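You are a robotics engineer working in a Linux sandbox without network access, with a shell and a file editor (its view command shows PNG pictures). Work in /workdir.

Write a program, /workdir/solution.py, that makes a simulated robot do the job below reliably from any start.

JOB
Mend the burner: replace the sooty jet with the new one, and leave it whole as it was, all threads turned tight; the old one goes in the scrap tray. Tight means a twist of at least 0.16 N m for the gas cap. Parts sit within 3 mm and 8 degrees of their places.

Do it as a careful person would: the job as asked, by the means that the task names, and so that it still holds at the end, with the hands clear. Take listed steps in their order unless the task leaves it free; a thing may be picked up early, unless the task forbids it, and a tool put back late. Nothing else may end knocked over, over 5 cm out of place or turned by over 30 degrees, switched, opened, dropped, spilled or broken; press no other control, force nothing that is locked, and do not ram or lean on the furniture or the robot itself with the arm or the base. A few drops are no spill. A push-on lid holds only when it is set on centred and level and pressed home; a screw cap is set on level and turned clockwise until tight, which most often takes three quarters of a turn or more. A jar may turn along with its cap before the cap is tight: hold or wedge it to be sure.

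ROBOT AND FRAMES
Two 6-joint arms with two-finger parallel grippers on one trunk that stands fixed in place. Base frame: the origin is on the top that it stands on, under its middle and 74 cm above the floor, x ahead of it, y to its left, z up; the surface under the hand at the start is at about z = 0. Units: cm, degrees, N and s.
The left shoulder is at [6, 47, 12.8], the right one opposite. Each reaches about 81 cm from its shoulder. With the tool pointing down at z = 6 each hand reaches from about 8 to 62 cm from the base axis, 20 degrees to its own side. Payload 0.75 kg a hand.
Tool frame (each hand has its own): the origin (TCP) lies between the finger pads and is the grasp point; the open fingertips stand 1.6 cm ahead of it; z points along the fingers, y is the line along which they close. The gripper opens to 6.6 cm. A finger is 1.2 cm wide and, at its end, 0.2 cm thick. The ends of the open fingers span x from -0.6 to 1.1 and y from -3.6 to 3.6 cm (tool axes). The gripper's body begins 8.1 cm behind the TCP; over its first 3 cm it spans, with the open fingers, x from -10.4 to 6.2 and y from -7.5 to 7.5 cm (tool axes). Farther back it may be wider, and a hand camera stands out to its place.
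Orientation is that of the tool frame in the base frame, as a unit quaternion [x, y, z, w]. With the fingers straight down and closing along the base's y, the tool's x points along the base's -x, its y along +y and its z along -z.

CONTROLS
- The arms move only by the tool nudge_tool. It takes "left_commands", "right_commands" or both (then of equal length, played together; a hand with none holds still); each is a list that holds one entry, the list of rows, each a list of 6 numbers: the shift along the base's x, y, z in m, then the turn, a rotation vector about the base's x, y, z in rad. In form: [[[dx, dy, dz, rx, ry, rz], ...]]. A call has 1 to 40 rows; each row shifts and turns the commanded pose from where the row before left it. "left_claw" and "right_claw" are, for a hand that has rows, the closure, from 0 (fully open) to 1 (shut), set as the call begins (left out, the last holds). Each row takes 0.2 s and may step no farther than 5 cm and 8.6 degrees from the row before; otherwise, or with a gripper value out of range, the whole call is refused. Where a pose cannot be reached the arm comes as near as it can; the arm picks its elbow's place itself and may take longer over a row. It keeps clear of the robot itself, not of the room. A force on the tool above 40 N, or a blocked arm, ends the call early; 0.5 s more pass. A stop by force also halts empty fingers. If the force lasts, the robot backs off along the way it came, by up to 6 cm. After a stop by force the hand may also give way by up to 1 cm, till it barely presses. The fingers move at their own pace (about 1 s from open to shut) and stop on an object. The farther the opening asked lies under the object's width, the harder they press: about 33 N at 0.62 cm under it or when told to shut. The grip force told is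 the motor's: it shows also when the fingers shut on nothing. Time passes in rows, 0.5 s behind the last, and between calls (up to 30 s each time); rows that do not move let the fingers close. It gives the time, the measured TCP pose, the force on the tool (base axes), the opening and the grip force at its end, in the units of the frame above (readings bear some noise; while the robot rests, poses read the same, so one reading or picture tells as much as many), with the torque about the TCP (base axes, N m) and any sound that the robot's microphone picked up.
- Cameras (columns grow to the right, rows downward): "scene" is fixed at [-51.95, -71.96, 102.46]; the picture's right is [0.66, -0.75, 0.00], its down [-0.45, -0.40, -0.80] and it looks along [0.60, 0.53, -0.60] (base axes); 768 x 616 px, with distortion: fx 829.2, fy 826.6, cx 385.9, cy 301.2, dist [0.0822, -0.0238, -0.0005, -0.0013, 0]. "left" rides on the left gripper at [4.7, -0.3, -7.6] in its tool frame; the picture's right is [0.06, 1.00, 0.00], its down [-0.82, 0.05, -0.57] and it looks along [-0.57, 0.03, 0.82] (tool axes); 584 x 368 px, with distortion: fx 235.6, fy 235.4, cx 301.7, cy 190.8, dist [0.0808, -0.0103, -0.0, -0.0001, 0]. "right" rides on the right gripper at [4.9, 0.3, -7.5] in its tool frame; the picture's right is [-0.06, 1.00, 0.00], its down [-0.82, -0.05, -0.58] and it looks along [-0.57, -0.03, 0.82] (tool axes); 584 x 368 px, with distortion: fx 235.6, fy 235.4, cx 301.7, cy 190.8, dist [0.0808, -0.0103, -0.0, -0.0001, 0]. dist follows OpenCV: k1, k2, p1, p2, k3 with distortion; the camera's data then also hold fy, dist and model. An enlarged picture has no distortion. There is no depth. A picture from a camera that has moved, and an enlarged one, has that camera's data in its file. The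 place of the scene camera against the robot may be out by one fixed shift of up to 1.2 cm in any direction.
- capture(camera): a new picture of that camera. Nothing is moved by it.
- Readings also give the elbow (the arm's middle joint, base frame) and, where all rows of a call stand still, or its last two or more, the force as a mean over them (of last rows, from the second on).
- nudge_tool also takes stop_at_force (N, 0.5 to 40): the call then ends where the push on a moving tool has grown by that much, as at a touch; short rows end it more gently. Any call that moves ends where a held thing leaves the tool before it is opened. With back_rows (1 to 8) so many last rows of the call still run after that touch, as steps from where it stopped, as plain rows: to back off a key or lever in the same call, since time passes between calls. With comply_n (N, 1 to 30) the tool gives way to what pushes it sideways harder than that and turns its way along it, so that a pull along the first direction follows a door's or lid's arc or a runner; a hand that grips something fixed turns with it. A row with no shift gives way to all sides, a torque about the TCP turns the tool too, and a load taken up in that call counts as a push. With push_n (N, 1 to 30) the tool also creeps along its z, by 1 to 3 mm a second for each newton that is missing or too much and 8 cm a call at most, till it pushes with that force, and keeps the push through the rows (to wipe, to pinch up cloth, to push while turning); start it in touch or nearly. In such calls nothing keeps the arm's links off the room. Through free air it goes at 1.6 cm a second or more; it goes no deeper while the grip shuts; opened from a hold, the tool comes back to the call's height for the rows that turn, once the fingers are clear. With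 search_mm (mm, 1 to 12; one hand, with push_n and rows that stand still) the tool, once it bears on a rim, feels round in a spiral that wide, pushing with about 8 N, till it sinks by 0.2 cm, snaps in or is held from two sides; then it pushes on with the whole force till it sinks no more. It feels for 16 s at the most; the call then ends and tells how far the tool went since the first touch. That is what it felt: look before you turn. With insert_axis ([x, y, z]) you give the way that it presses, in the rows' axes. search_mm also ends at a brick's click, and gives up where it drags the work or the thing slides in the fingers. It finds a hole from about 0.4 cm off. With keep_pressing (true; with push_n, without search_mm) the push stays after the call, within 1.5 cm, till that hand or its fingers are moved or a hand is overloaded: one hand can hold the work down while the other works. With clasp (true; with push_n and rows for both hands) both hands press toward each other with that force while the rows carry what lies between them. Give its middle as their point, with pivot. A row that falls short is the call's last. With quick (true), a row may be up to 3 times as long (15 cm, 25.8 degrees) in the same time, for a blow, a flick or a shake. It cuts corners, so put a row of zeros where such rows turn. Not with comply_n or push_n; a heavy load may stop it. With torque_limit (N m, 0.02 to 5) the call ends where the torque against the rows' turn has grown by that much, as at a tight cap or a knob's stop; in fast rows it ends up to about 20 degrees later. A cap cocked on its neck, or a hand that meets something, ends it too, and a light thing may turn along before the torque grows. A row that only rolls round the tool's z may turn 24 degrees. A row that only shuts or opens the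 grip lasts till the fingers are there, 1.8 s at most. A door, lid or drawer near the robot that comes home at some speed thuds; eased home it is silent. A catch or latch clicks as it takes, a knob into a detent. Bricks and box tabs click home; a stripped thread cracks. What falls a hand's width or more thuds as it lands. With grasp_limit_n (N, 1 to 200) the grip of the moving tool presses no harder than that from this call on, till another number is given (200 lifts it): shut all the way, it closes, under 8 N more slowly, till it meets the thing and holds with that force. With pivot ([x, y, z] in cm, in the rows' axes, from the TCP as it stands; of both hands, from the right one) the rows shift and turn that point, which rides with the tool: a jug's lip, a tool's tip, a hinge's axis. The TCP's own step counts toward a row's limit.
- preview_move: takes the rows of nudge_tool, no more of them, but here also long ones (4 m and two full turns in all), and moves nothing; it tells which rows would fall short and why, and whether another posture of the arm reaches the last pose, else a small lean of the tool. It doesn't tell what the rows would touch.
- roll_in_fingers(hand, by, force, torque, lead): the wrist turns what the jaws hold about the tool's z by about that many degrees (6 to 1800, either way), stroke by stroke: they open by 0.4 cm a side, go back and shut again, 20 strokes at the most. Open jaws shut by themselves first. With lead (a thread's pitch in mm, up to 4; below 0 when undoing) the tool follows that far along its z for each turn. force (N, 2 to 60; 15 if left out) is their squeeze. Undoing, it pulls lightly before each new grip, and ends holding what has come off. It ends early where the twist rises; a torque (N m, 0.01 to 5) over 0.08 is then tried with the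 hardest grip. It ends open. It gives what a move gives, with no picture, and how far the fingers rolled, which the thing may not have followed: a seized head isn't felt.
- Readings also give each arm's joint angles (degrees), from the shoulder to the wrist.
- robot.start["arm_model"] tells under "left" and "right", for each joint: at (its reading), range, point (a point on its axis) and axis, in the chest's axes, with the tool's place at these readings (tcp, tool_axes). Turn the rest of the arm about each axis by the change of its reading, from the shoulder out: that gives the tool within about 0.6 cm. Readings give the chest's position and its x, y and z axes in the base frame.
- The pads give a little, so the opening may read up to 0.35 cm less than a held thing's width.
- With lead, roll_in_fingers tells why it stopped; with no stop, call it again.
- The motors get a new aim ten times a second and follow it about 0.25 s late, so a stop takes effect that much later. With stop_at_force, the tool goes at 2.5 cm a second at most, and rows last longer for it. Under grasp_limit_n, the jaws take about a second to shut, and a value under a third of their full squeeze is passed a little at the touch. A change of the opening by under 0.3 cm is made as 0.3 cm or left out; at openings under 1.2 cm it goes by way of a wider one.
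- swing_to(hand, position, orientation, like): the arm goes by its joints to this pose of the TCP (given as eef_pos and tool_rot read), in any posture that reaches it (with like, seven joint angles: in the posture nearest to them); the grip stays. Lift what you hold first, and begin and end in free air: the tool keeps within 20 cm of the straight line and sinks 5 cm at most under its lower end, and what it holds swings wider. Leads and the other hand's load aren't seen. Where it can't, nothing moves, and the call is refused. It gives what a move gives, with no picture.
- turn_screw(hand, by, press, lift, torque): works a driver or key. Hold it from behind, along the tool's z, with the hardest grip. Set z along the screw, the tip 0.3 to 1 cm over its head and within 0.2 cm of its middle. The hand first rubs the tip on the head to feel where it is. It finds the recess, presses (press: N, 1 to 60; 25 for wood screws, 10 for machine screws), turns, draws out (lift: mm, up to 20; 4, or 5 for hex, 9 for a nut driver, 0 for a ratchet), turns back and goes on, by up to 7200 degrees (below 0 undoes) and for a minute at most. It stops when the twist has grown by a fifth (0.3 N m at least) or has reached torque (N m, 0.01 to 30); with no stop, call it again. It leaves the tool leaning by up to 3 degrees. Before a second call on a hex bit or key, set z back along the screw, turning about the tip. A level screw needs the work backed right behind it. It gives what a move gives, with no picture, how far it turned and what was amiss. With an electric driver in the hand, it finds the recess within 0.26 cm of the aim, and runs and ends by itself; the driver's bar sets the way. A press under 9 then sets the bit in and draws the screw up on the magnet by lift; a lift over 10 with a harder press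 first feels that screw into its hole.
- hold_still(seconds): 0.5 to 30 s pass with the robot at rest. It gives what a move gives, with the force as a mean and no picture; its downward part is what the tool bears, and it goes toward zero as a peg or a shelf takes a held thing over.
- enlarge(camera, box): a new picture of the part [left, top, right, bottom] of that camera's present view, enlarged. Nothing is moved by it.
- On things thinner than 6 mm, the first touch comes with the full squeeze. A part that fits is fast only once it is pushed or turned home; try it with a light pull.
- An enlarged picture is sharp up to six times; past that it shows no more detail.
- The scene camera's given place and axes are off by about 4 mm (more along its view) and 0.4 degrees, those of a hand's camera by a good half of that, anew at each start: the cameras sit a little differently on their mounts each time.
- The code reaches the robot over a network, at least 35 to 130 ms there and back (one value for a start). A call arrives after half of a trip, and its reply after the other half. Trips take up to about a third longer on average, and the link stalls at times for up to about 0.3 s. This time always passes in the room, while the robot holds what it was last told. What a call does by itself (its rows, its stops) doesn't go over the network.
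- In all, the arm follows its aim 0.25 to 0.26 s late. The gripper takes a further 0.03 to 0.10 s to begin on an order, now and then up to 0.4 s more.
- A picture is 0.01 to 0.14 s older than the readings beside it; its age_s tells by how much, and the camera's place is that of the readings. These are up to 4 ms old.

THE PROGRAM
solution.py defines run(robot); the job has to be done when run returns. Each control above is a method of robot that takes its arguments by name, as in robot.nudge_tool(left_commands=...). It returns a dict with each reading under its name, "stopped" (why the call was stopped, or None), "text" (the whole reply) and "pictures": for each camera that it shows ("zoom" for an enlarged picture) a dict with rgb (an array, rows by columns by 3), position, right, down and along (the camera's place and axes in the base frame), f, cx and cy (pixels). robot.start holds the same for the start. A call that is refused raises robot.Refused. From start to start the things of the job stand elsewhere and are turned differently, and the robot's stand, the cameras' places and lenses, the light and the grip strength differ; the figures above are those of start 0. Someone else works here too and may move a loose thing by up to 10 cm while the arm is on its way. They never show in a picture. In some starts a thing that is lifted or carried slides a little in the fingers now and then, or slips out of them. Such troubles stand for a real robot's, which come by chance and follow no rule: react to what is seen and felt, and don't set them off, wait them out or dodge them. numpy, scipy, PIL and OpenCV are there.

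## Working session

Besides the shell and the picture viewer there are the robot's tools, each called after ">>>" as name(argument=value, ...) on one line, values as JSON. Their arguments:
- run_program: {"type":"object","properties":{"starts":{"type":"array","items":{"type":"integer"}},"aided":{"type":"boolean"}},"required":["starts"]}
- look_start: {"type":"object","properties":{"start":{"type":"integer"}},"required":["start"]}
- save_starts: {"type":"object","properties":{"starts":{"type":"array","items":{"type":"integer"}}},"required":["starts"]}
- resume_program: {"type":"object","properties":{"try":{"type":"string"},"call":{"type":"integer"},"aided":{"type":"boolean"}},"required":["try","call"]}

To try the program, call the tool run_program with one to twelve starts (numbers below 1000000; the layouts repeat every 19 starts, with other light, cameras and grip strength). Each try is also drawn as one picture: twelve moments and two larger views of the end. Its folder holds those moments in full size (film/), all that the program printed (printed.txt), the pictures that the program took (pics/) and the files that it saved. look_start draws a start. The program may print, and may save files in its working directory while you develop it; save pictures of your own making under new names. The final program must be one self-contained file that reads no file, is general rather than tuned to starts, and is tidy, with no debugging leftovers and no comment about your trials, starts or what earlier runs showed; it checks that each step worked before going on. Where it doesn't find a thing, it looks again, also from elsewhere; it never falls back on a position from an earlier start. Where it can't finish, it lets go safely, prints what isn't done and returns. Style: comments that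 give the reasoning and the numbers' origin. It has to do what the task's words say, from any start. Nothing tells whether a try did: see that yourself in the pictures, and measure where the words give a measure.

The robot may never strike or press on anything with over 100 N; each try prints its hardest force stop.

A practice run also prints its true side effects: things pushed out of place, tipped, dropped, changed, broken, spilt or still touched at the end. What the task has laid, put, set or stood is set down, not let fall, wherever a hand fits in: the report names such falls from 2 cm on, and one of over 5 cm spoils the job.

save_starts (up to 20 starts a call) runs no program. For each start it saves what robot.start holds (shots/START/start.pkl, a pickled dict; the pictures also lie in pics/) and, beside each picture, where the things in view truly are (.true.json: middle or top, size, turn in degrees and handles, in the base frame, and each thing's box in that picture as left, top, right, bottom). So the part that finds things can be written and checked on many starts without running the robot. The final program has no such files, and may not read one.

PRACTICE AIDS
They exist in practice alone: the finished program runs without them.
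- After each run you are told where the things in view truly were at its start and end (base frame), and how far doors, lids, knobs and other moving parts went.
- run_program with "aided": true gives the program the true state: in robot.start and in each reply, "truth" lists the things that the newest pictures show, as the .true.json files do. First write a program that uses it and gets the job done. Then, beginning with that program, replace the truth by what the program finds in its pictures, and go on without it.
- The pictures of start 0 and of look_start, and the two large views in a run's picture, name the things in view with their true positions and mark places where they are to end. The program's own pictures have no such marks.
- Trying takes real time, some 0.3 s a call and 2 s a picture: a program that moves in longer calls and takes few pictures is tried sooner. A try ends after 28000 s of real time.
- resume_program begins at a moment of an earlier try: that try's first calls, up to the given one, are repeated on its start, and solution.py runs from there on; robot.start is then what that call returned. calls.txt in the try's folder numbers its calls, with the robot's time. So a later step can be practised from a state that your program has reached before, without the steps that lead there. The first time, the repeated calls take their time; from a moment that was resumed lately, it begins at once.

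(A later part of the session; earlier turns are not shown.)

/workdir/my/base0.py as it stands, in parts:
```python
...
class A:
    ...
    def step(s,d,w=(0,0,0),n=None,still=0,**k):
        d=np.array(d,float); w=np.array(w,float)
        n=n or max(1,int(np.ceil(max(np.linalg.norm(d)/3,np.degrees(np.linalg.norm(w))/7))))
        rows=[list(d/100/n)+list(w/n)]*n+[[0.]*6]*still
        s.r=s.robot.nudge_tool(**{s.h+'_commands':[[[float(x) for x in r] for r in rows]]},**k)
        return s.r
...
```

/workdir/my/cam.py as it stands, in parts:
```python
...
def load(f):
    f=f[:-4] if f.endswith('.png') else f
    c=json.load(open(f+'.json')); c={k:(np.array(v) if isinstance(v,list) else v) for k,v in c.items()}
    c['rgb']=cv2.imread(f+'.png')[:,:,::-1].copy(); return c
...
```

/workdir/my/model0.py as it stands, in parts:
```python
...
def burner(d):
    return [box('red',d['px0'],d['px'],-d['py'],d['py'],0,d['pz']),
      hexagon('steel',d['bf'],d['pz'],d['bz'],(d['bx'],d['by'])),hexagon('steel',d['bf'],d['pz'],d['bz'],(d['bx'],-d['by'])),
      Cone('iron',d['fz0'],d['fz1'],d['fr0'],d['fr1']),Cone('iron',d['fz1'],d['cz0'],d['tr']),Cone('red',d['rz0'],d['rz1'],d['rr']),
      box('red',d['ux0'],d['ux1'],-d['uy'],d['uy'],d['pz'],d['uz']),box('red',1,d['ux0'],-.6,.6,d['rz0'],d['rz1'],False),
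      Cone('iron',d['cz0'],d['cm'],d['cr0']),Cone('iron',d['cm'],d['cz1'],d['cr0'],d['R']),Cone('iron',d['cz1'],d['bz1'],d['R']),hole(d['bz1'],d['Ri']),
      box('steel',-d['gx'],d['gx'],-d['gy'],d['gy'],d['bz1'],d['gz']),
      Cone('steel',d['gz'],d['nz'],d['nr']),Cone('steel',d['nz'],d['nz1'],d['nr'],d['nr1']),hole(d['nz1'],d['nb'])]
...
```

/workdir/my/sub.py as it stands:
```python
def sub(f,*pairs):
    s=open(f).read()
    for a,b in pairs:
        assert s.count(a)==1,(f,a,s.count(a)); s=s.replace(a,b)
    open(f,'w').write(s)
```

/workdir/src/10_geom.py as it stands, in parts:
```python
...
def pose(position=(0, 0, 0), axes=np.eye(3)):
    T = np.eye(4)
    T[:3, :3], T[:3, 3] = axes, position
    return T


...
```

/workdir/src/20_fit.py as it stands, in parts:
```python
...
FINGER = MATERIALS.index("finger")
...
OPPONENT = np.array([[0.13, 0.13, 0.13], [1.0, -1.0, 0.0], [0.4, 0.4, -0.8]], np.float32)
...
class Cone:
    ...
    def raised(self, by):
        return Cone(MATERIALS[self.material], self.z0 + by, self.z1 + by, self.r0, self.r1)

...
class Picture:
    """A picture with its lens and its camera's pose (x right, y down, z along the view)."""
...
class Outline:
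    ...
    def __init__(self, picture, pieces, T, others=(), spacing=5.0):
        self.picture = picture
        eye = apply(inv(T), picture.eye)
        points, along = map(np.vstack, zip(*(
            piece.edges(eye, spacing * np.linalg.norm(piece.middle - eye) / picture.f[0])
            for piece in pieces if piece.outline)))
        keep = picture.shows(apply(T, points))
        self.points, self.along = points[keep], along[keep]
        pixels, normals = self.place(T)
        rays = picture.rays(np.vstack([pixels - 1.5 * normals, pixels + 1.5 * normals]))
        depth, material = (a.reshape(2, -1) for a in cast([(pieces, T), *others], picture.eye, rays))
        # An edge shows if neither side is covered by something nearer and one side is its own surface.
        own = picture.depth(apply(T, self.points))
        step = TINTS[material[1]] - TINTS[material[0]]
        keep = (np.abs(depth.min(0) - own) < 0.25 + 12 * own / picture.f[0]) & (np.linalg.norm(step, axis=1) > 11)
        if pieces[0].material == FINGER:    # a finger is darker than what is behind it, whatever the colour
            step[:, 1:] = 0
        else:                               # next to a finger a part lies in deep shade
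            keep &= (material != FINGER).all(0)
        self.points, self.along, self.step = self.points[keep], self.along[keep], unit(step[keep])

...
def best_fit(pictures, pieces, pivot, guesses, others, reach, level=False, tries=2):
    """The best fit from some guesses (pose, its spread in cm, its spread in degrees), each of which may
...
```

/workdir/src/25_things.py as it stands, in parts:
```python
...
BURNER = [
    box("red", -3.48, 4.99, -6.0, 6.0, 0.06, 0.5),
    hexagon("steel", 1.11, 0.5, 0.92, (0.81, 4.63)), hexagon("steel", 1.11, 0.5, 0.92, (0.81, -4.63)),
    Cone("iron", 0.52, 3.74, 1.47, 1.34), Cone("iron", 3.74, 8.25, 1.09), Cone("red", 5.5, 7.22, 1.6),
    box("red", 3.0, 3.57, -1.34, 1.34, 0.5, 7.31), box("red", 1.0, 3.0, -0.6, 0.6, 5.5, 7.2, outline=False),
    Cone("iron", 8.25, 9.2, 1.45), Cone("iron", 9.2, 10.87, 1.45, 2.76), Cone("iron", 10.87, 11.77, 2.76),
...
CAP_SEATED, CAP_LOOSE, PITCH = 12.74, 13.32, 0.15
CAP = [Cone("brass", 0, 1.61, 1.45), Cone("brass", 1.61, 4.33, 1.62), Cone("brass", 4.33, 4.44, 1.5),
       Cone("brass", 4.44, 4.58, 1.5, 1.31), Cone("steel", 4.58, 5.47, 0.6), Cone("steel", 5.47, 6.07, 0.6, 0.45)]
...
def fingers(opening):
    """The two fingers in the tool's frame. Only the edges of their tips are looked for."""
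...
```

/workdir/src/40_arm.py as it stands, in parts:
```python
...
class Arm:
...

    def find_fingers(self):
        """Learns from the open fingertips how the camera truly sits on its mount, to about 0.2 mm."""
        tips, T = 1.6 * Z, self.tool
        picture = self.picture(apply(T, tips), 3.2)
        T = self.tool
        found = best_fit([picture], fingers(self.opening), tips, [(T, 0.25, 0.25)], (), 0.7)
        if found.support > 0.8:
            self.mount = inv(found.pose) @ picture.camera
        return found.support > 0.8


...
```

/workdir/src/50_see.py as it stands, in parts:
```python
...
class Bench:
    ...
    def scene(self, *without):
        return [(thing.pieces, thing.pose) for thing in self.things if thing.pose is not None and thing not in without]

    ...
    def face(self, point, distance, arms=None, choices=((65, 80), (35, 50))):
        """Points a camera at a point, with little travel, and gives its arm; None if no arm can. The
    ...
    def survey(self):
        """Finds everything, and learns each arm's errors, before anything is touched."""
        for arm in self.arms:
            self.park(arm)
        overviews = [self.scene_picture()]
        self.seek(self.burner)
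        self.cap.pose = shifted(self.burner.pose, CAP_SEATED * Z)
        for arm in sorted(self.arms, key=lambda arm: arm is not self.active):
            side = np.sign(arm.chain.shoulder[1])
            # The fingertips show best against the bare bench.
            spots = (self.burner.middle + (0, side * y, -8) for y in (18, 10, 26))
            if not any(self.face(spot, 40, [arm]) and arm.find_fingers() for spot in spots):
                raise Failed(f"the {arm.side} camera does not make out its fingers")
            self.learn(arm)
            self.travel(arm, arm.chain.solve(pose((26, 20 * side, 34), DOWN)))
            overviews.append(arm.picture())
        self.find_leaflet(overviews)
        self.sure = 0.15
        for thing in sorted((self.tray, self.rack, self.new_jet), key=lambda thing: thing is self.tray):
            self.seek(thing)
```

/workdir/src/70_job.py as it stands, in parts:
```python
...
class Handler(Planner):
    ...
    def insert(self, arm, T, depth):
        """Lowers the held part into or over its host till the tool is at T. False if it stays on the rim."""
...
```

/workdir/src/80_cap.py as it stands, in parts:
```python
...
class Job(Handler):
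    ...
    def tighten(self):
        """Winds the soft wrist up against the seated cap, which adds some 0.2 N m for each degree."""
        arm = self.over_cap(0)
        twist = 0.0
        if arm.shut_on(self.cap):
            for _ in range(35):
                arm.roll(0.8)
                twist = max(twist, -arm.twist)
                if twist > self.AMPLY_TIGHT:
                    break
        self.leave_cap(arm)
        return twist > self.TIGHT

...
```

View /workdir/my/t.png

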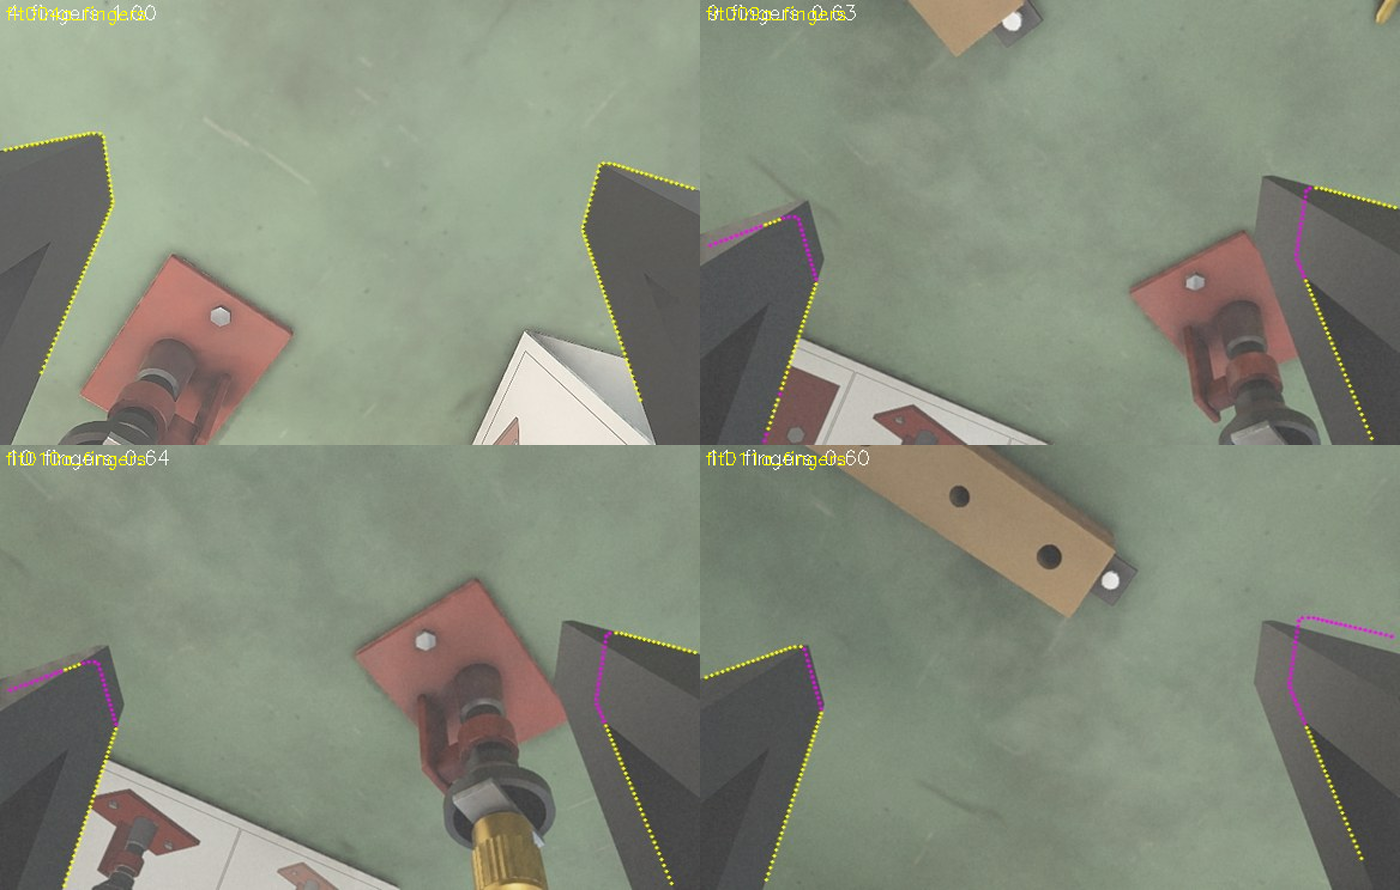

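```bash
cd /workdir; export OMP_NUM_THREADS=1; python3 - <<'E'
import sys; sys.path.insert(0,'my')
from sub import sub
sub('src/20_fit.py',
('''        if pieces[0].material == FINGER:    # a finger is darker than what is behind it, whatever the colour
            step[:, 1:] = 0
        else:                               # next to a finger a part lies in deep shade
            keep &= (material != FINGER).all(0)
''','''        if pieces[0].material != FINGER:    # next to a finger a part lies in deep shade
            keep &= (material != FINGER).all(0)
'''))
sub('src/40_arm.py',("def find_fingers(self):","def find_fingers(self, scene):"),("[(T, 0.25, 0.25)], (), 0.7)","[(T, 0.25, 0.25)], scene, 0.7, tries=3)"))
sub('src/50_see.py',
('''            spots = (self.burner.middle + (0, side * y, -8) for y in (18, 10, 26))
            if not any(self.face(spot, 40, [arm]) and arm.find_fingers() for spot in spots):''',
'''            spots = (self.burner.middle + (x, side * y, -8) for x in (0, 10, -8) for y in (18, 10, 40))
            if not any(self.face(spot, 40, [arm]) and arm.find_fingers(self.scene()) for spot in spots):'''))
sub('src/80_cap.py',("                if twist > self.AMPLY_TIGHT:\n","                slipping = twist > self.TIGHT and -arm.twist < twist - 0.12\n                if twist > self.AMPLY_TIGHT or slipping:\n"))
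E
cat >> my/dev.py <<'E'
def loadfit(f):
    d=pickle.load(open(f,'rb')); ps=[]
    for q in d['pics']:
        p=Picture.__new__(Picture); p.__dict__.update({k:v for k,v in q.items() if k!='jpg'}); p.rgb=cv2.imdecode(q['jpg'],1)
        p.smooth=cv2.GaussianBlur(p.rgb.astype(np.float32),(0,0),.8); p.tint=p.smooth@OPPONENT.T; ps.append(p)
    d['pics']=ps; d['others']=[(globals()[n] if isinstance(n,str) else fingers(n),T) for n,T in d['others']]
    d['pieces']=globals().get(d['name']) if d['name'] not in('fingers','whole') else fingers(6.6) if d['name']=='fingers' else BURNER+[p.raised(CAP_SEATED) for p in CAP]
    return d
def refit(d,pieces=None,others=None):
    return best_fit(d['pics'],pieces or d['pieces'],d['pivot'],d['guesses'],d['others'] if others is None else others,d['reach'],*d['a'],**d['k'])
def fits(pat,name):
    return [f.replace(f'a_{name}.jpg','.pkl') for f in sorted(glob.glob(f'/workdir/runs/{pat}/fit*a_{name}.jpg')) if os.path.exists(f.replace(f'a_{name}.jpg','.pkl'))]
E
cat > my/t26.py <<'E'
from dev import *
for f in fits('019*','fingers'):
    d=loadfit(f); r=refit(d); print(f[14:],round(d['support'],2),round(r.support,2),r.pose[:3,3]-d['pose'][:3,3])
E
python3 my/t26.py; sed -n '/> tighten/,/glide miss/p' runs/019_start12/log.txt | cut -c1-110 | awk '{printf "%s ", ($3=="truth")?"["$9"]":$(NF-2)"/"$NF} END{print ""}'; sed -n '/#196 /,/#215 /p' runs/019_start12/log.txt | cut -c1-170 | grep -v "miss"
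```

```text
019_start11/fit004.pkl 0.9 0.77 [ 0.001 -0.003 -0.009]
019_start11/fit009.pkl 0.97 0.95 [ 0.004  0.006 -0.013]
019_start12/fit004.pkl 0.9 0.75 [0.009 0.003 0.025]
019_start12/fit009.pkl 1.0 1.0 [-0.001  0.     0.002]
019_start5/fit004.pkl 1.0 1.0 [-0.     0.     0.002]
019_start5/fit009.pkl 1.0 1.0 [-0.     0.001  0.002]
019_start6/fit004.pkl 1.0 1.0 [ 0.    -0.     0.001]
019_start6/fit009.pkl 0.63 0.52 [-0.011 -0.021 -0.358]
019_start6/fit010.pkl 0.64 0.59 [ 0.388 -0.346 -0.141]
019_start6/fit011.pkl 0.6 0.59 [-0.001  0.001  0.005]
019_start8/fit006.pkl 0.88 0.75 [ 0.    -0.003 -0.01 ]
019_start8/fit011.pkl 1.0 1.0 [ 0.004  0.006 -0.013]
019_start9/fit002.pkl 0.99 1.0 [ 0.001 -0.004 -0.015]
019_start9/fit007.pkl 0.98 0.99 [ 0.004  0.007 -0.014]
#258/tighten #258/over_cap 0.03/5.26 0.13/] 0.0/6.57 ]/[ -0.07/6.57 0.1/0.1] -0.03/3.15 0.13/3.15 0.23/3.15 [-117.0] 0.28/3.15 [-118.0] 0.28/3.15 0.29/3.15 [-119.0] 0.32/3.15 [-120.0] 0.25/3.15 0.35/3.15 [-121.0] 0.24/3.15 [-122.0] 0.34/3.15 [-123.0] 0.34/3.15 0.38/3.15 [-124.0] 0.37/3.15 [-125.0] 0.35/3.15 0.36/3.15 [-126.0] 0.38/3.15 [-127.0] 0.35/3.15 0.38/3.15 [-128.0] 0.32/3.15 0.36/3.15 [-129.0] 0.33/3.15 0.37/3.15 [-130.0] 0.33/3.15 0.3/3.15 0.35/3.15 0.32/3.13 0.34/3.13 0.25/3.13 0.25/3.12 0.22/3.12 0.23/3.11 0.17/3.11 0.19/3.09 0.13/3.09 0.07/3.08 -0.01/5.28 0.08/5.28 -0.45/0.33] 
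 368.4 #196     truth gas cap [22.0, 5.6, 5.7] 70.0 0
 368.4 #196     nudge r 5  F [ -2.  -4. -12.] Tz -0.01 op 3.09 
 368.4 #196 > put right
 370.5 #197     truth gas cap [21.7, 8.2, 1.6] 10.0 90
 370.5 #197     nudge r 10  F [2. 4. 2.] Tz -0.02 op 0.0 STOP stopped in row 5 (right hand): the held thing left the tool; the commanded pose is now the measured one
 371.9 #198     hold_ r 0 {'seconds': 0.8} F [1. 3. 2.] Tz -0.01 op 0.0 
 371.9 #198 > find_again gas cap
 371.9 #198 > seek gas cap
 374.0 #200     nudge r 6  F [ 7. 17.  6.] Tz 0.07 op 0.0 
 376.1 #202     nudge r 6  F [ -5. -24. -15.] Tz 0.09 op 0.0 
 376.1 #204   fit65 CAP sup 0.88 at [21.74  8.67  1.69] moved [-0.26 -0.13  0.07] rot [ -0.4   0.3 100. ] z [-0.17  0.98 -0.01] 0.4s
 376.1 #204 > pick gas cap
 376.1 #204   grasp left slant -80 spread 1.80 lean 10 side 0 [-65.  16. 110.  -8.  46.  20.] 
 376.1 #204 > park right
 382.0 #205     nudge r 19  F [12.  2.  8.] Tz -0.03 op 0.0 
 386.1 #206     nudge l 17  F [ 1. -2.  6.] Tz -0.04 op 3.41 
 387.3 #207     nudge l 2 {'left_claw': 0.24} F [ 3. -2.  6.] Tz 0.03 op 5.01 
 387.3 #208   fit66 CAP sup 0.83 at [21.77  8.62  1.57] moved [ 0.03 -0.06 -0.12] rot [ 1.  -0.6  0.1] z [-0.17  0.98  0.01] 0.3s
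 390.6 #209     nudge l 11  F [ 1. -2.  6.] Tz -0.05 op 5.01 
 390.6 #209   home_in 0.12 [-0.01  0.05 -0.  ] rot [0.2 0.  0. ]
 392.0 #210     truth gas cap [21.7, 8.2, 1.6] 9.0 90
 392.0 #210     nudge l 2 {'left_claw': 1.0} F [1. 1. 5.] Tz -0.05 op 3.07 
 394.6 #211     truth gas cap [21.7, 8.1, 2.4] 12.0 90
 394.6 #211     nudge l 10  F [ -0.   1. -10.] Tz 0.05 op 3.07 
 396.3 #212     truth gas cap [21.7, 8.2, 4.5] 13.0 90
 396.3 #212     nudge l 5  F [ 2.  0. -9.] Tz 0.05 op 3.07 
 396.3 #212 > put left
 402.0 #213     truth gas cap [22.0, -13.2, 21.8] -127.0 1
 402.0 #213     nudge l 25  F [-11.  15.  -2.] Tz 0.25 op 3.07 
 402.0 #214   fit67 BURNER sup 0.89 at [ 22.19 -12.58  13.81] moved [ 0.05  0.06 -0.07] rot [-0.  -0.2  0.1] z [-0.  0.  1.] 0.2s
 402.0 #215     truth gas cap [22.0, -13.2, 21.9] -127.0 1
```

```bash
cd /workdir && wc -l src/*.py && ls my | head -100 && ls runs | tail -20
```

```text
   84 src/10_geom.py
  345 src/20_fit.py
   63 src/25_things.py
  174 src/30_kin.py
  214 src/40_arm.py
  261 src/50_see.py
  125 src/60_plan.py
  189 src/70_job.py
  129 src/80_cap.py
   23 src/90_run.py
 1607 total
D.pkl
a.png
a0.png
a1.png
a2.png
a3.png
a4.png
b.png
ba.py
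base0.py
build.sh
cam.py
dbg.py
dev.py
e1.py
e2.py
e3.py
e4.py
e5.py
e6.py
e7.py
m0.png
m12.png
m18.png
m6.png
mkresume.py
model0.py
mont.py
o1.txt
o2.txt
obs.pkl
old
res.py
sub.py
sum.py
t.png
t1.py
t10.py
t11.py
t12.py
t2.py
t20.py
t21.py
t22.py
t23.py
t24.py
t25.py
t26.py
t3.py
t4.py
t5.py
t6.py
t7.py
t7.txt
t8.py
t9.py
tile.py
014_start3
014_start4
015_start1
015_start2
015_start5
016_start0
016_start4
017_start4
018_start1
018_start10
018_start2
018_start3
019_start11
019_start12
019_start13
019_start5
019_start6
019_start7
019_start8
019_start9
```

```bash
cd /workdir && cat src/10_geom.py src/20_fit.py
```

```text
import cv2
import numpy as np
from scipy.optimize import least_squares
from scipy.spatial import ConvexHull
from scipy.spatial.transform import Rotation

# ------------------------------------------------------------------------------------------------
# Poses are 4 x 4 matrices, lengths are in cm and angles in degrees unless said otherwise.
# ------------------------------------------------------------------------------------------------
X, Y, Z = np.eye(3)


def unit(v):
    v = np.asarray(v, float)
    return v / np.maximum(np.linalg.norm(v, axis=-1, keepdims=True), 1e-12)


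def turn(axis, degrees):
    return Rotation.from_rotvec(unit(axis) * np.radians(degrees)).as_matrix()


def pose(position=(0, 0, 0), axes=np.eye(3)):
    T = np.eye(4)
    T[:3, :3], T[:3, 3] = axes, position
    return T


def inv(T):
    return pose(-T[:3, :3].T @ T[:3, 3], T[:3, :3].T)


def apply(T, points):
    return np.asarray(points, float) @ T[:3, :3].T + T[:3, 3]


def shifted(T, by):
    """One pose or an array of them, shifted."""
    T = T.copy()
    T[..., :3, 3] += by
    return T


def rotvec(R):
    """The turn of a rotation matrix (or of a pose), in radians."""
    return Rotation.from_matrix(R[:3, :3]).as_rotvec()


def turned(T, by, about):
    """T turned by a rotation vector (radians) about a point."""
    R = Rotation.from_rotvec(by).as_matrix()
    return pose(about - R @ about, R) @ T


def angle(a, b):
    return float(np.degrees(np.arccos(np.clip(unit(a) @ unit(b), -1, 1))))


def swing(a, b):
    """The smallest rotation that takes direction a to direction b."""
    axis = np.cross(a, b)
    if np.linalg.norm(axis) < 1e-9:
        axis = np.cross(a, X if abs(unit(a)[0]) < 0.9 else Y)
    return turn(axis, angle(a, b))


def respun(T, towards):
    """T spun about its z so that its y points as nearly as it can in a direction."""
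    x = unit(np.cross(towards, T[:3, 2]))
    return pose(T[:3, 3], np.c_[x, np.cross(T[:3, 2], x), T[:3, 2]])


def spun(poses, degrees):
    """Each of some poses at each of some spins about its z."""
    return np.asarray(poses)[:, None] @ np.array([pose(axes=turn(Z, spin)) for spin in degrees])


def heading(v):
    return float(np.degrees(np.arctan2(v[1], v[0])))


def wrap(degrees):
    return (degrees + 180) % 360 - 180


# ------------------------------------------------------------------------------------------------
# Seeing. A thing is a list of convex pieces. Its pose is found by laying the
# outlines of these pieces on the colour edges of one or more pictures.
# ------------------------------------------------------------------------------------------------

# Typical colours (RGB). Only the steps from one to another are used, which hold under any
# colour cast and brightness.
COLOURS = {
    "table": (108, 133, 108), "red": (122, 73, 68), "steel": (128, 130, 132), "iron": (60, 61, 60),
    "hole": (28, 28, 28), "brass": (126, 105, 54), "copper": (142, 94, 66), "soot": (49, 48, 45),
    "finger": (50, 51, 51), "wood": (150, 122, 86), "paper": (182, 186, 178),
}
MATERIALS = list(COLOURS)
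FINGER = MATERIALS.index("finger")
# Brightness, red against green, yellow against blue. Brightness counts less: it varies with shading.
OPPONENT = np.array([[0.13, 0.13, 0.13], [1.0, -1.0, 0.0], [0.4, 0.4, -0.8]], np.float32)
TINTS = np.array(list(COLOURS.values()), float) @ OPPONENT.T


class Cone:
    """A cut cone or cylinder along z. With outline=False it only hides what lies behind it."""

    def __init__(self, material, z0, z1, r0, r1=None, at=(0.0, 0.0), outline=True):
        self.material, self.outline = MATERIALS.index(material), outline
        self.z0, self.z1, self.r0, self.r1 = z0, z1, r0, r0 if r1 is None else r1
        self.at = np.array([*at, 0.0])
        self.slope = (self.r1 - self.r0) / (z1 - z0)
        self.middle = self.at + Z * (z0 + z1) / 2

    def raised(self, by):
        return Cone(MATERIALS[self.material], self.z0 + by, self.z1 + by, self.r0, self.r1)

    def hit(self, eye, rays):
        """How far along each ray it is met; inf for a miss."""
        o = eye - self.at
        dz = np.where(np.abs(rays[:, 2]) < 1e-9, 1e-9, rays[:, 2])
        ends = np.array([(self.z0 - o[2]) / dz, (self.z1 - o[2]) / dz])
        near, far = np.maximum(ends.min(0), 0), ends.max(0)
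        r, dr = self.r0 + self.slope * (o[2] - self.z0), self.slope * dz
        a = rays[:, 0] ** 2 + rays[:, 1] ** 2 - dr ** 2 + 1e-12
        b = rays[:, :2] @ o[:2] - r * dr
        c = o[:2] @ o[:2] - r * r
        real = b * b - a * c > 0
        root = np.sqrt(np.where(real, b * b - a * c, 0))
        t = np.where((near <= far) & ((a * near + 2 * b) * near + c <= 0), near, np.inf)
        for side in ((-b - root) / a, (-b + root) / a):
            t = np.where(real & (side >= near) & (side <= far), np.minimum(t, side), t)
        return t

    def gap(self, points):
        """How far points are from it, taking it at its widest; below 0 inside."""
        out = np.hypot(points[..., 0] - self.at[0], points[..., 1] - self.at[1]) - max(self.r0, self.r1)
        up = np.maximum(self.z0 - points[..., 2], points[..., 2] - self.z1)
        return np.hypot(np.maximum(out, 0), np.maximum(up, 0)) + np.minimum(np.maximum(out, up), 0)

    def edges(self, eye, step):
        """Points on its two rims and on its two side outlines, with the directions of these lines."""
        points, along = [], []
        for z, r in [(self.z0, self.r0), (self.z1, self.r1)][int(self.z1 - self.z0 < 0.02):]:
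            w = np.linspace(0, 2 * np.pi, max(12, int(2 * np.pi * r / step)), endpoint=False)
            points.append(np.c_[r * np.cos(w), r * np.sin(w), np.full(len(w), z)])
            along.append(np.c_[-np.sin(w), np.cos(w), 0 * w])
        o = eye - self.at
        cosine = (self.r0 + self.slope * (o[2] - self.z0)) / max(np.hypot(o[0], o[1]), 1e-9)
        n = int((self.z1 - self.z0) / step + 0.5)
        if abs(cosine) < 1 and n:
            z = self.z0 + (np.arange(n) + 0.5) / n * (self.z1 - self.z0)
            r = self.r0 + self.slope * (z - self.z0)
            for w in np.arctan2(o[1], o[0]) + np.array([1, -1]) * np.arccos(cosine):
                points.append(np.c_[r * np.cos(w), r * np.sin(w), z])
                along.append(np.tile([self.slope * np.cos(w), self.slope * np.sin(w), 1], (n, 1)))
        return np.vstack(points) + self.at, unit(np.vstack(along))


class Hull:
    """The convex hull of some corners; lines are the pairs of corners whose edges are looked for."""

    def __init__(self, material, corners, lines=()):
        self.material, self.outline = MATERIALS.index(material), len(lines) > 0
        self.corners, self.lines = np.array(corners, float), lines
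        self.middle = self.corners.mean(0)
        self.planes = np.unique(ConvexHull(self.corners).equations.round(9), axis=0)

    def hit(self, eye, rays):
        rate = rays @ self.planes[:, :3].T
        rate = np.where(np.abs(rate) < 1e-9, 1e-9, rate)
        t = -(self.planes[:, :3] @ eye + self.planes[:, 3]) / rate
        near = np.maximum(np.where(rate < 0, t, -np.inf).max(1), 0)
        return np.where(near <= np.where(rate > 0, t, np.inf).min(1), near, np.inf)

    def gap(self, points):
        """How far points are from it at least; below 0 inside."""
        return (points @ self.planes[:, :3].T + self.planes[:, 3]).max(-1)

    def edges(self, eye, step):
        points, along = [], []
        for i, j in self.lines:
            d = self.corners[j] - self.corners[i]
            n = max(1, int(np.linalg.norm(d) / step + 0.5))
            points.append(self.corners[i] + ((np.arange(n) + 0.5) / n)[:, None] * d)
            along.append(np.tile(unit(d), (n, 1)))
        return np.vstack(points), np.vstack(along)


def prism(material, polygon, z0, z1, outline=True):
    n = len(polygon)
    lines = [pair for i in range(n) for pair in ((i, (i + 1) % n), (n + i, n + (i + 1) % n), (i, n + i))]
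    return Hull(material, [(x, y, z) for z in (z0, z1) for x, y in polygon], lines if outline else ())


def box(material, x0, x1, y0, y1, z0, z1, outline=True):
    return prism(material, [(x0, y0), (x1, y0), (x1, y1), (x0, y1)], z0, z1, outline)


def hexagon(material, flats, z0, z1, at=(0.0, 0.0)):
    """A hexagonal prism, so wide across its flats, with corners along x."""
    w = np.radians(np.arange(0, 360, 60))
    return prism(material, np.c_[np.cos(w), np.sin(w)] * flats / 3 ** 0.5 + at, z0, z1)


def hole(z, r, at=(0.0, 0.0), material="hole"):
    return Cone(material, z - 0.01, z + 0.005, r, at=at)


class Picture:
    """A picture with its lens and its camera's pose (x right, y down, z along the view)."""

    def __init__(self, data):
        self.rgb = np.asarray(data["rgb"])
        self.size = np.array(self.rgb.shape[1::-1])
        self.f = np.array([data["f"], data.get("fy", data["f"])], float)
        self.centre = np.array([data["cx"], data["cy"]], float)
        self.k1, self.k2 = np.asarray(data.get("dist", (0, 0)), float)[:2]
        axes = Rotation.from_matrix(np.array([data["right"], data["down"], data["along"]], float).T)
        self.camera = pose(data["position"], axes.as_matrix())
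        self.smooth = cv2.GaussianBlur(self.rgb.astype(np.float32), (0, 0), 0.8)
        self.tint = self.smooth @ OPPONENT.T

    @property
    def eye(self):
        return self.camera[:3, 3]

    def depth(self, points):
        return (points - self.eye) @ self.camera[:3, 2]

    def bulge(self, flat):
        r2 = np.minimum((flat ** 2).sum(-1, keepdims=True), 4)
        return 1 + self.k1 * r2 + self.k2 * r2 ** 2

    def project(self, points):
        local = (points - self.eye) @ self.camera[:3, :3]
        flat = local[..., :2] / np.maximum(local[..., 2:], 1e-3)
        return flat * self.bulge(flat) * self.f + self.centre

    def rays(self, pixels):
        """The ways from the eye through pixels, each as long as one unit of depth."""
        flat = seen = (np.asarray(pixels, float) - self.centre) / self.f
        for _ in range(6):
            flat = seen / self.bulge(flat)
        return np.concatenate([flat, np.ones_like(flat[..., :1])], -1) @ self.camera[:3, :3].T

    def shows(self, points, margin=4):
        pixels = self.project(points)
        return (self.depth(points) > 1) & ((pixels >= margin) & (pixels < self.size - margin)).all(-1)

    def tint_at(self, pixels):
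        return cv2.remap(self.tint, pixels.astype(np.float32), None, cv2.INTER_LINEAR,
                         borderMode=cv2.BORDER_REPLICATE)


def hues(rgb):
    """Red and blue against green, and brightness, as logarithms: the light only adds to these."""
    r, g, b = np.moveaxis(np.log(np.asarray(rgb, np.float32) + 8), -1, 0)
    return np.stack([r - g, b - g, g], -1)


def likeness(picture, *materials):
    """For each material, a map of how surely a pixel shows it. The green of the bench sets the
    white balance."""
    seen = hues(picture.smooth)
    green = (seen[..., 0] < -0.04) & (seen[..., 1] < -0.08)
    if green.any():
        seen += hues(COLOURS["table"]) - np.median(seen[green], axis=0)
    odds = {name: np.exp(-0.5 * (((seen - hues(rgb)) / np.float32([0.12, 0.1, 0.3])) ** 2).sum(-1))
            for name, rgb in COLOURS.items() if name not in ("iron", "hole", "finger", "steel")}
    return [odds[name] / (sum(odds.values()) + 0.02) for name in materials]


def sample(picture, image, points):
    """The values of an image at the pixels of a table of points; 0 where these are out of view."""
    pixels = picture.project(points).astype(np.float32)
    return cv2.remap(image, pixels, None, cv2.INTER_LINEAR) * picture.shows(points)


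def cast(scene, eye, rays):
    """Depth and material of what each ray from the eye meets first among (pieces, pose) pairs."""
    depth, material = np.full(len(rays), np.inf), np.zeros(len(rays), int)
    for pieces, T in scene:
        origin, local = apply(inv(T), eye), rays @ T[:3, :3]
        for piece in pieces:
            t = piece.hit(origin, local)
            material[t < depth] = piece.material
            depth = np.minimum(depth, t)
    return depth, material


class Outline:
    """The points of a thing's edges that should show in a picture, each with its step in colour."""

    def __init__(self, picture, pieces, T, others=(), spacing=5.0):
        self.picture = picture
        eye = apply(inv(T), picture.eye)
        points, along = map(np.vstack, zip(*(
            piece.edges(eye, spacing * np.linalg.norm(piece.middle - eye) / picture.f[0])
            for piece in pieces if piece.outline)))
        keep = picture.shows(apply(T, points))
        self.points, self.along = points[keep], along[keep]
        pixels, normals = self.place(T)
        rays = picture.rays(np.vstack([pixels - 1.5 * normals, pixels + 1.5 * normals]))
        depth, material = (a.reshape(2, -1) for a in cast([(pieces, T), *others], picture.eye, rays))
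        # An edge shows if neither side is covered by something nearer and one side is its own surface.
        own = picture.depth(apply(T, self.points))
        step = TINTS[material[1]] - TINTS[material[0]]
        keep = (np.abs(depth.min(0) - own) < 0.25 + 12 * own / picture.f[0]) & (np.linalg.norm(step, axis=1) > 11)
        if pieces[0].material != FINGER:    # next to a finger a part lies in deep shade
            keep &= (material != FINGER).all(0)
        self.points, self.along, self.step = self.points[keep], self.along[keep], unit(step[keep])

    def place(self, T):
        """The pixels of the points, and the outline's normals there."""
        pixels = self.picture.project(apply(T, self.points))
        d = unit(self.picture.project(apply(T, self.points + 0.01 * self.along)) - pixels)
        return pixels, np.c_[-d[:, 1], d[:, 0]]

    def strength(self, pixels, normals, offsets):
        """For each point and offset along its normal: the expected colour step, as a share of the
        brightness there."""
        sideways = np.c_[normals[:, 1], -normals[:, 0]][:, None]
        line = pixels[:, None] + normals[:, None] * np.r_[offsets[0] - 1, offsets, offsets[-1] + 1][:, None]
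        tint = sum(self.picture.tint_at(line + k * sideways) for k in (-1.5, 0, 1.5)) / 3
        rise = ((tint[:, 2:] - tint[:, :-2]) * self.step[:, None]).sum(-1)
        return rise / (tint[..., 0].mean(1, keepdims=True) + 8)

    def match(self, T, reach):
        """The nearest good edge within reach (pixels) of each point: its pixel, normal and worth."""
        pixels, normals = self.place(T)
        offsets = np.arange(-reach - 1, reach + 2.0)
        s = self.strength(pixels, normals, offsets)
        peaks = np.where((s[:, 1:-1] >= s[:, :-2]) & (s[:, 1:-1] > s[:, 2:]), s[:, 1:-1], 0)
        best = 1 + np.argmax(peaks * np.exp(-0.5 * (offsets[1:-1] / reach) ** 2), 1)
        before, top, after = (s[np.arange(len(s)), best + k] for k in (-1, 0, 1))
        fine = np.clip(0.5 * (before - after) / np.minimum(before - 2 * top + after, -1e-6), -0.5, 0.5)
        worth = np.clip((peaks[np.arange(len(s)), best - 1] - 0.04) / 0.14, 0, 1)
        return pixels + (offsets[best] + fine)[:, None] * normals, normals, worth


class Fit:
    """A fitted pose, and the share of the expected outline that was found where that pose puts it."""

    def __init__(self, T, support=0.0):
        self.pose, self.support = T, support


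def fit(pictures, pieces, T, pivot, prior, others=(), reaches=(12, 8, 6, 4, 3, 3)):
    """Refines the pose T of a thing. prior(T) gives what else is known of the pose, as misfits in
    standard deviations; pivot is the thing's point to turn about."""
    support = 0.0
    for reach in reaches:
        outlines = [o for o in (Outline(p, pieces, T, others) for p in pictures) if len(o.points) > 15]
        if not outlines:
            return Fit(T)
        matches = [o.match(T, reach) for o in outlines]
        worth = np.concatenate([m[2] for m in matches])

        def misfit(T):
            return np.concatenate([((o.picture.project(apply(T, o.points)) - pixels) * normals).sum(1)
                                   for o, (pixels, normals, _) in zip(outlines, matches)])

        def moved(x):
            return shifted(turned(T, x[3:], apply(T, pivot)), x[:3])

        for scale in np.array([1.0, 0.7, 0.5, 0.35]) * reach:
            r, p = misfit(T), prior(T)
            probes = [moved(1e-4 * e) for e in np.eye(6)]
            J = np.array([misfit(q) - r for q in probes]).T / 1e-4
            Jp = np.array([prior(q) - p for q in probes]).T / 1e-4
            # Neighbouring points err together, so each counts as if it were good to 2 pixels.
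            w = worth / (1 + (r / scale) ** 2) ** 2 / 4
            T = moved(-np.linalg.solve(J.T * w @ J + Jp.T @ Jp + 1e-6 * np.eye(6), J.T @ (w * r) + Jp.T @ p))
        support = float(np.mean(np.minimum(2 * worth, 1) * (np.abs(misfit(T)) < 1.5)))
    return Fit(T, support)


def in_view(picture, pieces, T, others):
    """The share of a thing's outline that other things leave to be seen."""
    return len(Outline(picture, pieces, T, others).points) / max(len(Outline(picture, pieces, T).points), 60)


def near(T0, pivot, cm, degrees):
    """A prior that keeps a thing near T0; cm and degrees may be given for each of its own axes."""
    back = inv(T0)

    def prior(T):
        return np.r_[(apply(back @ T, pivot) - pivot) / cm, np.degrees(rotvec(back @ T)) / degrees]
    return prior


def slide(picture, pieces, T, pivot, cm, others=(), level=False):
    """Slides a thing's whole outline over the picture, by up to cm, and gives the two poses at which
    it lies best on the picture's edges, with their scores. With level the thing keeps its height."""
    outline = Outline(picture, pieces, T, others, spacing=8.0)
    if len(outline.points) < 10:
        return []
    pixels, normals = outline.place(T)
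    middle = apply(T, pivot)
    stride = max(1, round(cm * picture.f[0] / picture.depth(middle) / 14))
    steps = np.arange(-14, 15) * stride
    at = pixels[:, None] + np.stack(np.meshgrid(steps, steps), -1).reshape(1, -1, 2)
    ahead, behind = (picture.tint_at(at + k * (1 + stride) * normals[:, None]) for k in (1, -1))
    rise = ((ahead - behind) * outline.step[:, None]).sum(-1) / ((ahead + behind)[..., 0] / 2 + 8)
    score = np.clip(rise, -0.2, 0.6).mean(0).reshape(len(steps), -1).astype(np.float32)
    rows, columns = np.nonzero(score >= cv2.dilate(score, np.ones((5, 5))))
    found = []
    for k in np.argsort(-score[rows, columns])[:2]:
        ray = picture.rays(picture.project(middle) + steps[[columns[k], rows[k]]])
        depth = (middle[2] - picture.eye[2]) / min(ray[2], -0.1) if level else picture.depth(middle)
        found.append((score[rows[k], columns[k]], shifted(T, picture.eye + depth * ray - middle)))
    return found


def best_fit(pictures, pieces, pivot, guesses, others, reach, level=False, tries=2):
    """The best fit from some guesses (pose, its spread in cm, its spread in degrees), each of which may
    be off by reach (cm)."""
    starts = [(score, T, spread) for T0, *spread in guesses
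              for score, T in slide(pictures[0], pieces, T0, pivot, reach, others, level)]
    best = Fit(guesses[0][0])
    for _, T, spread in sorted(starts, key=lambda start: -start[0])[:tries]:
        found = fit(pictures, pieces, T, pivot, near(T, pivot, *spread), others)
        if found.support > best.support:
            best = found
        if best.support > 0.85:
            break
    return best
```

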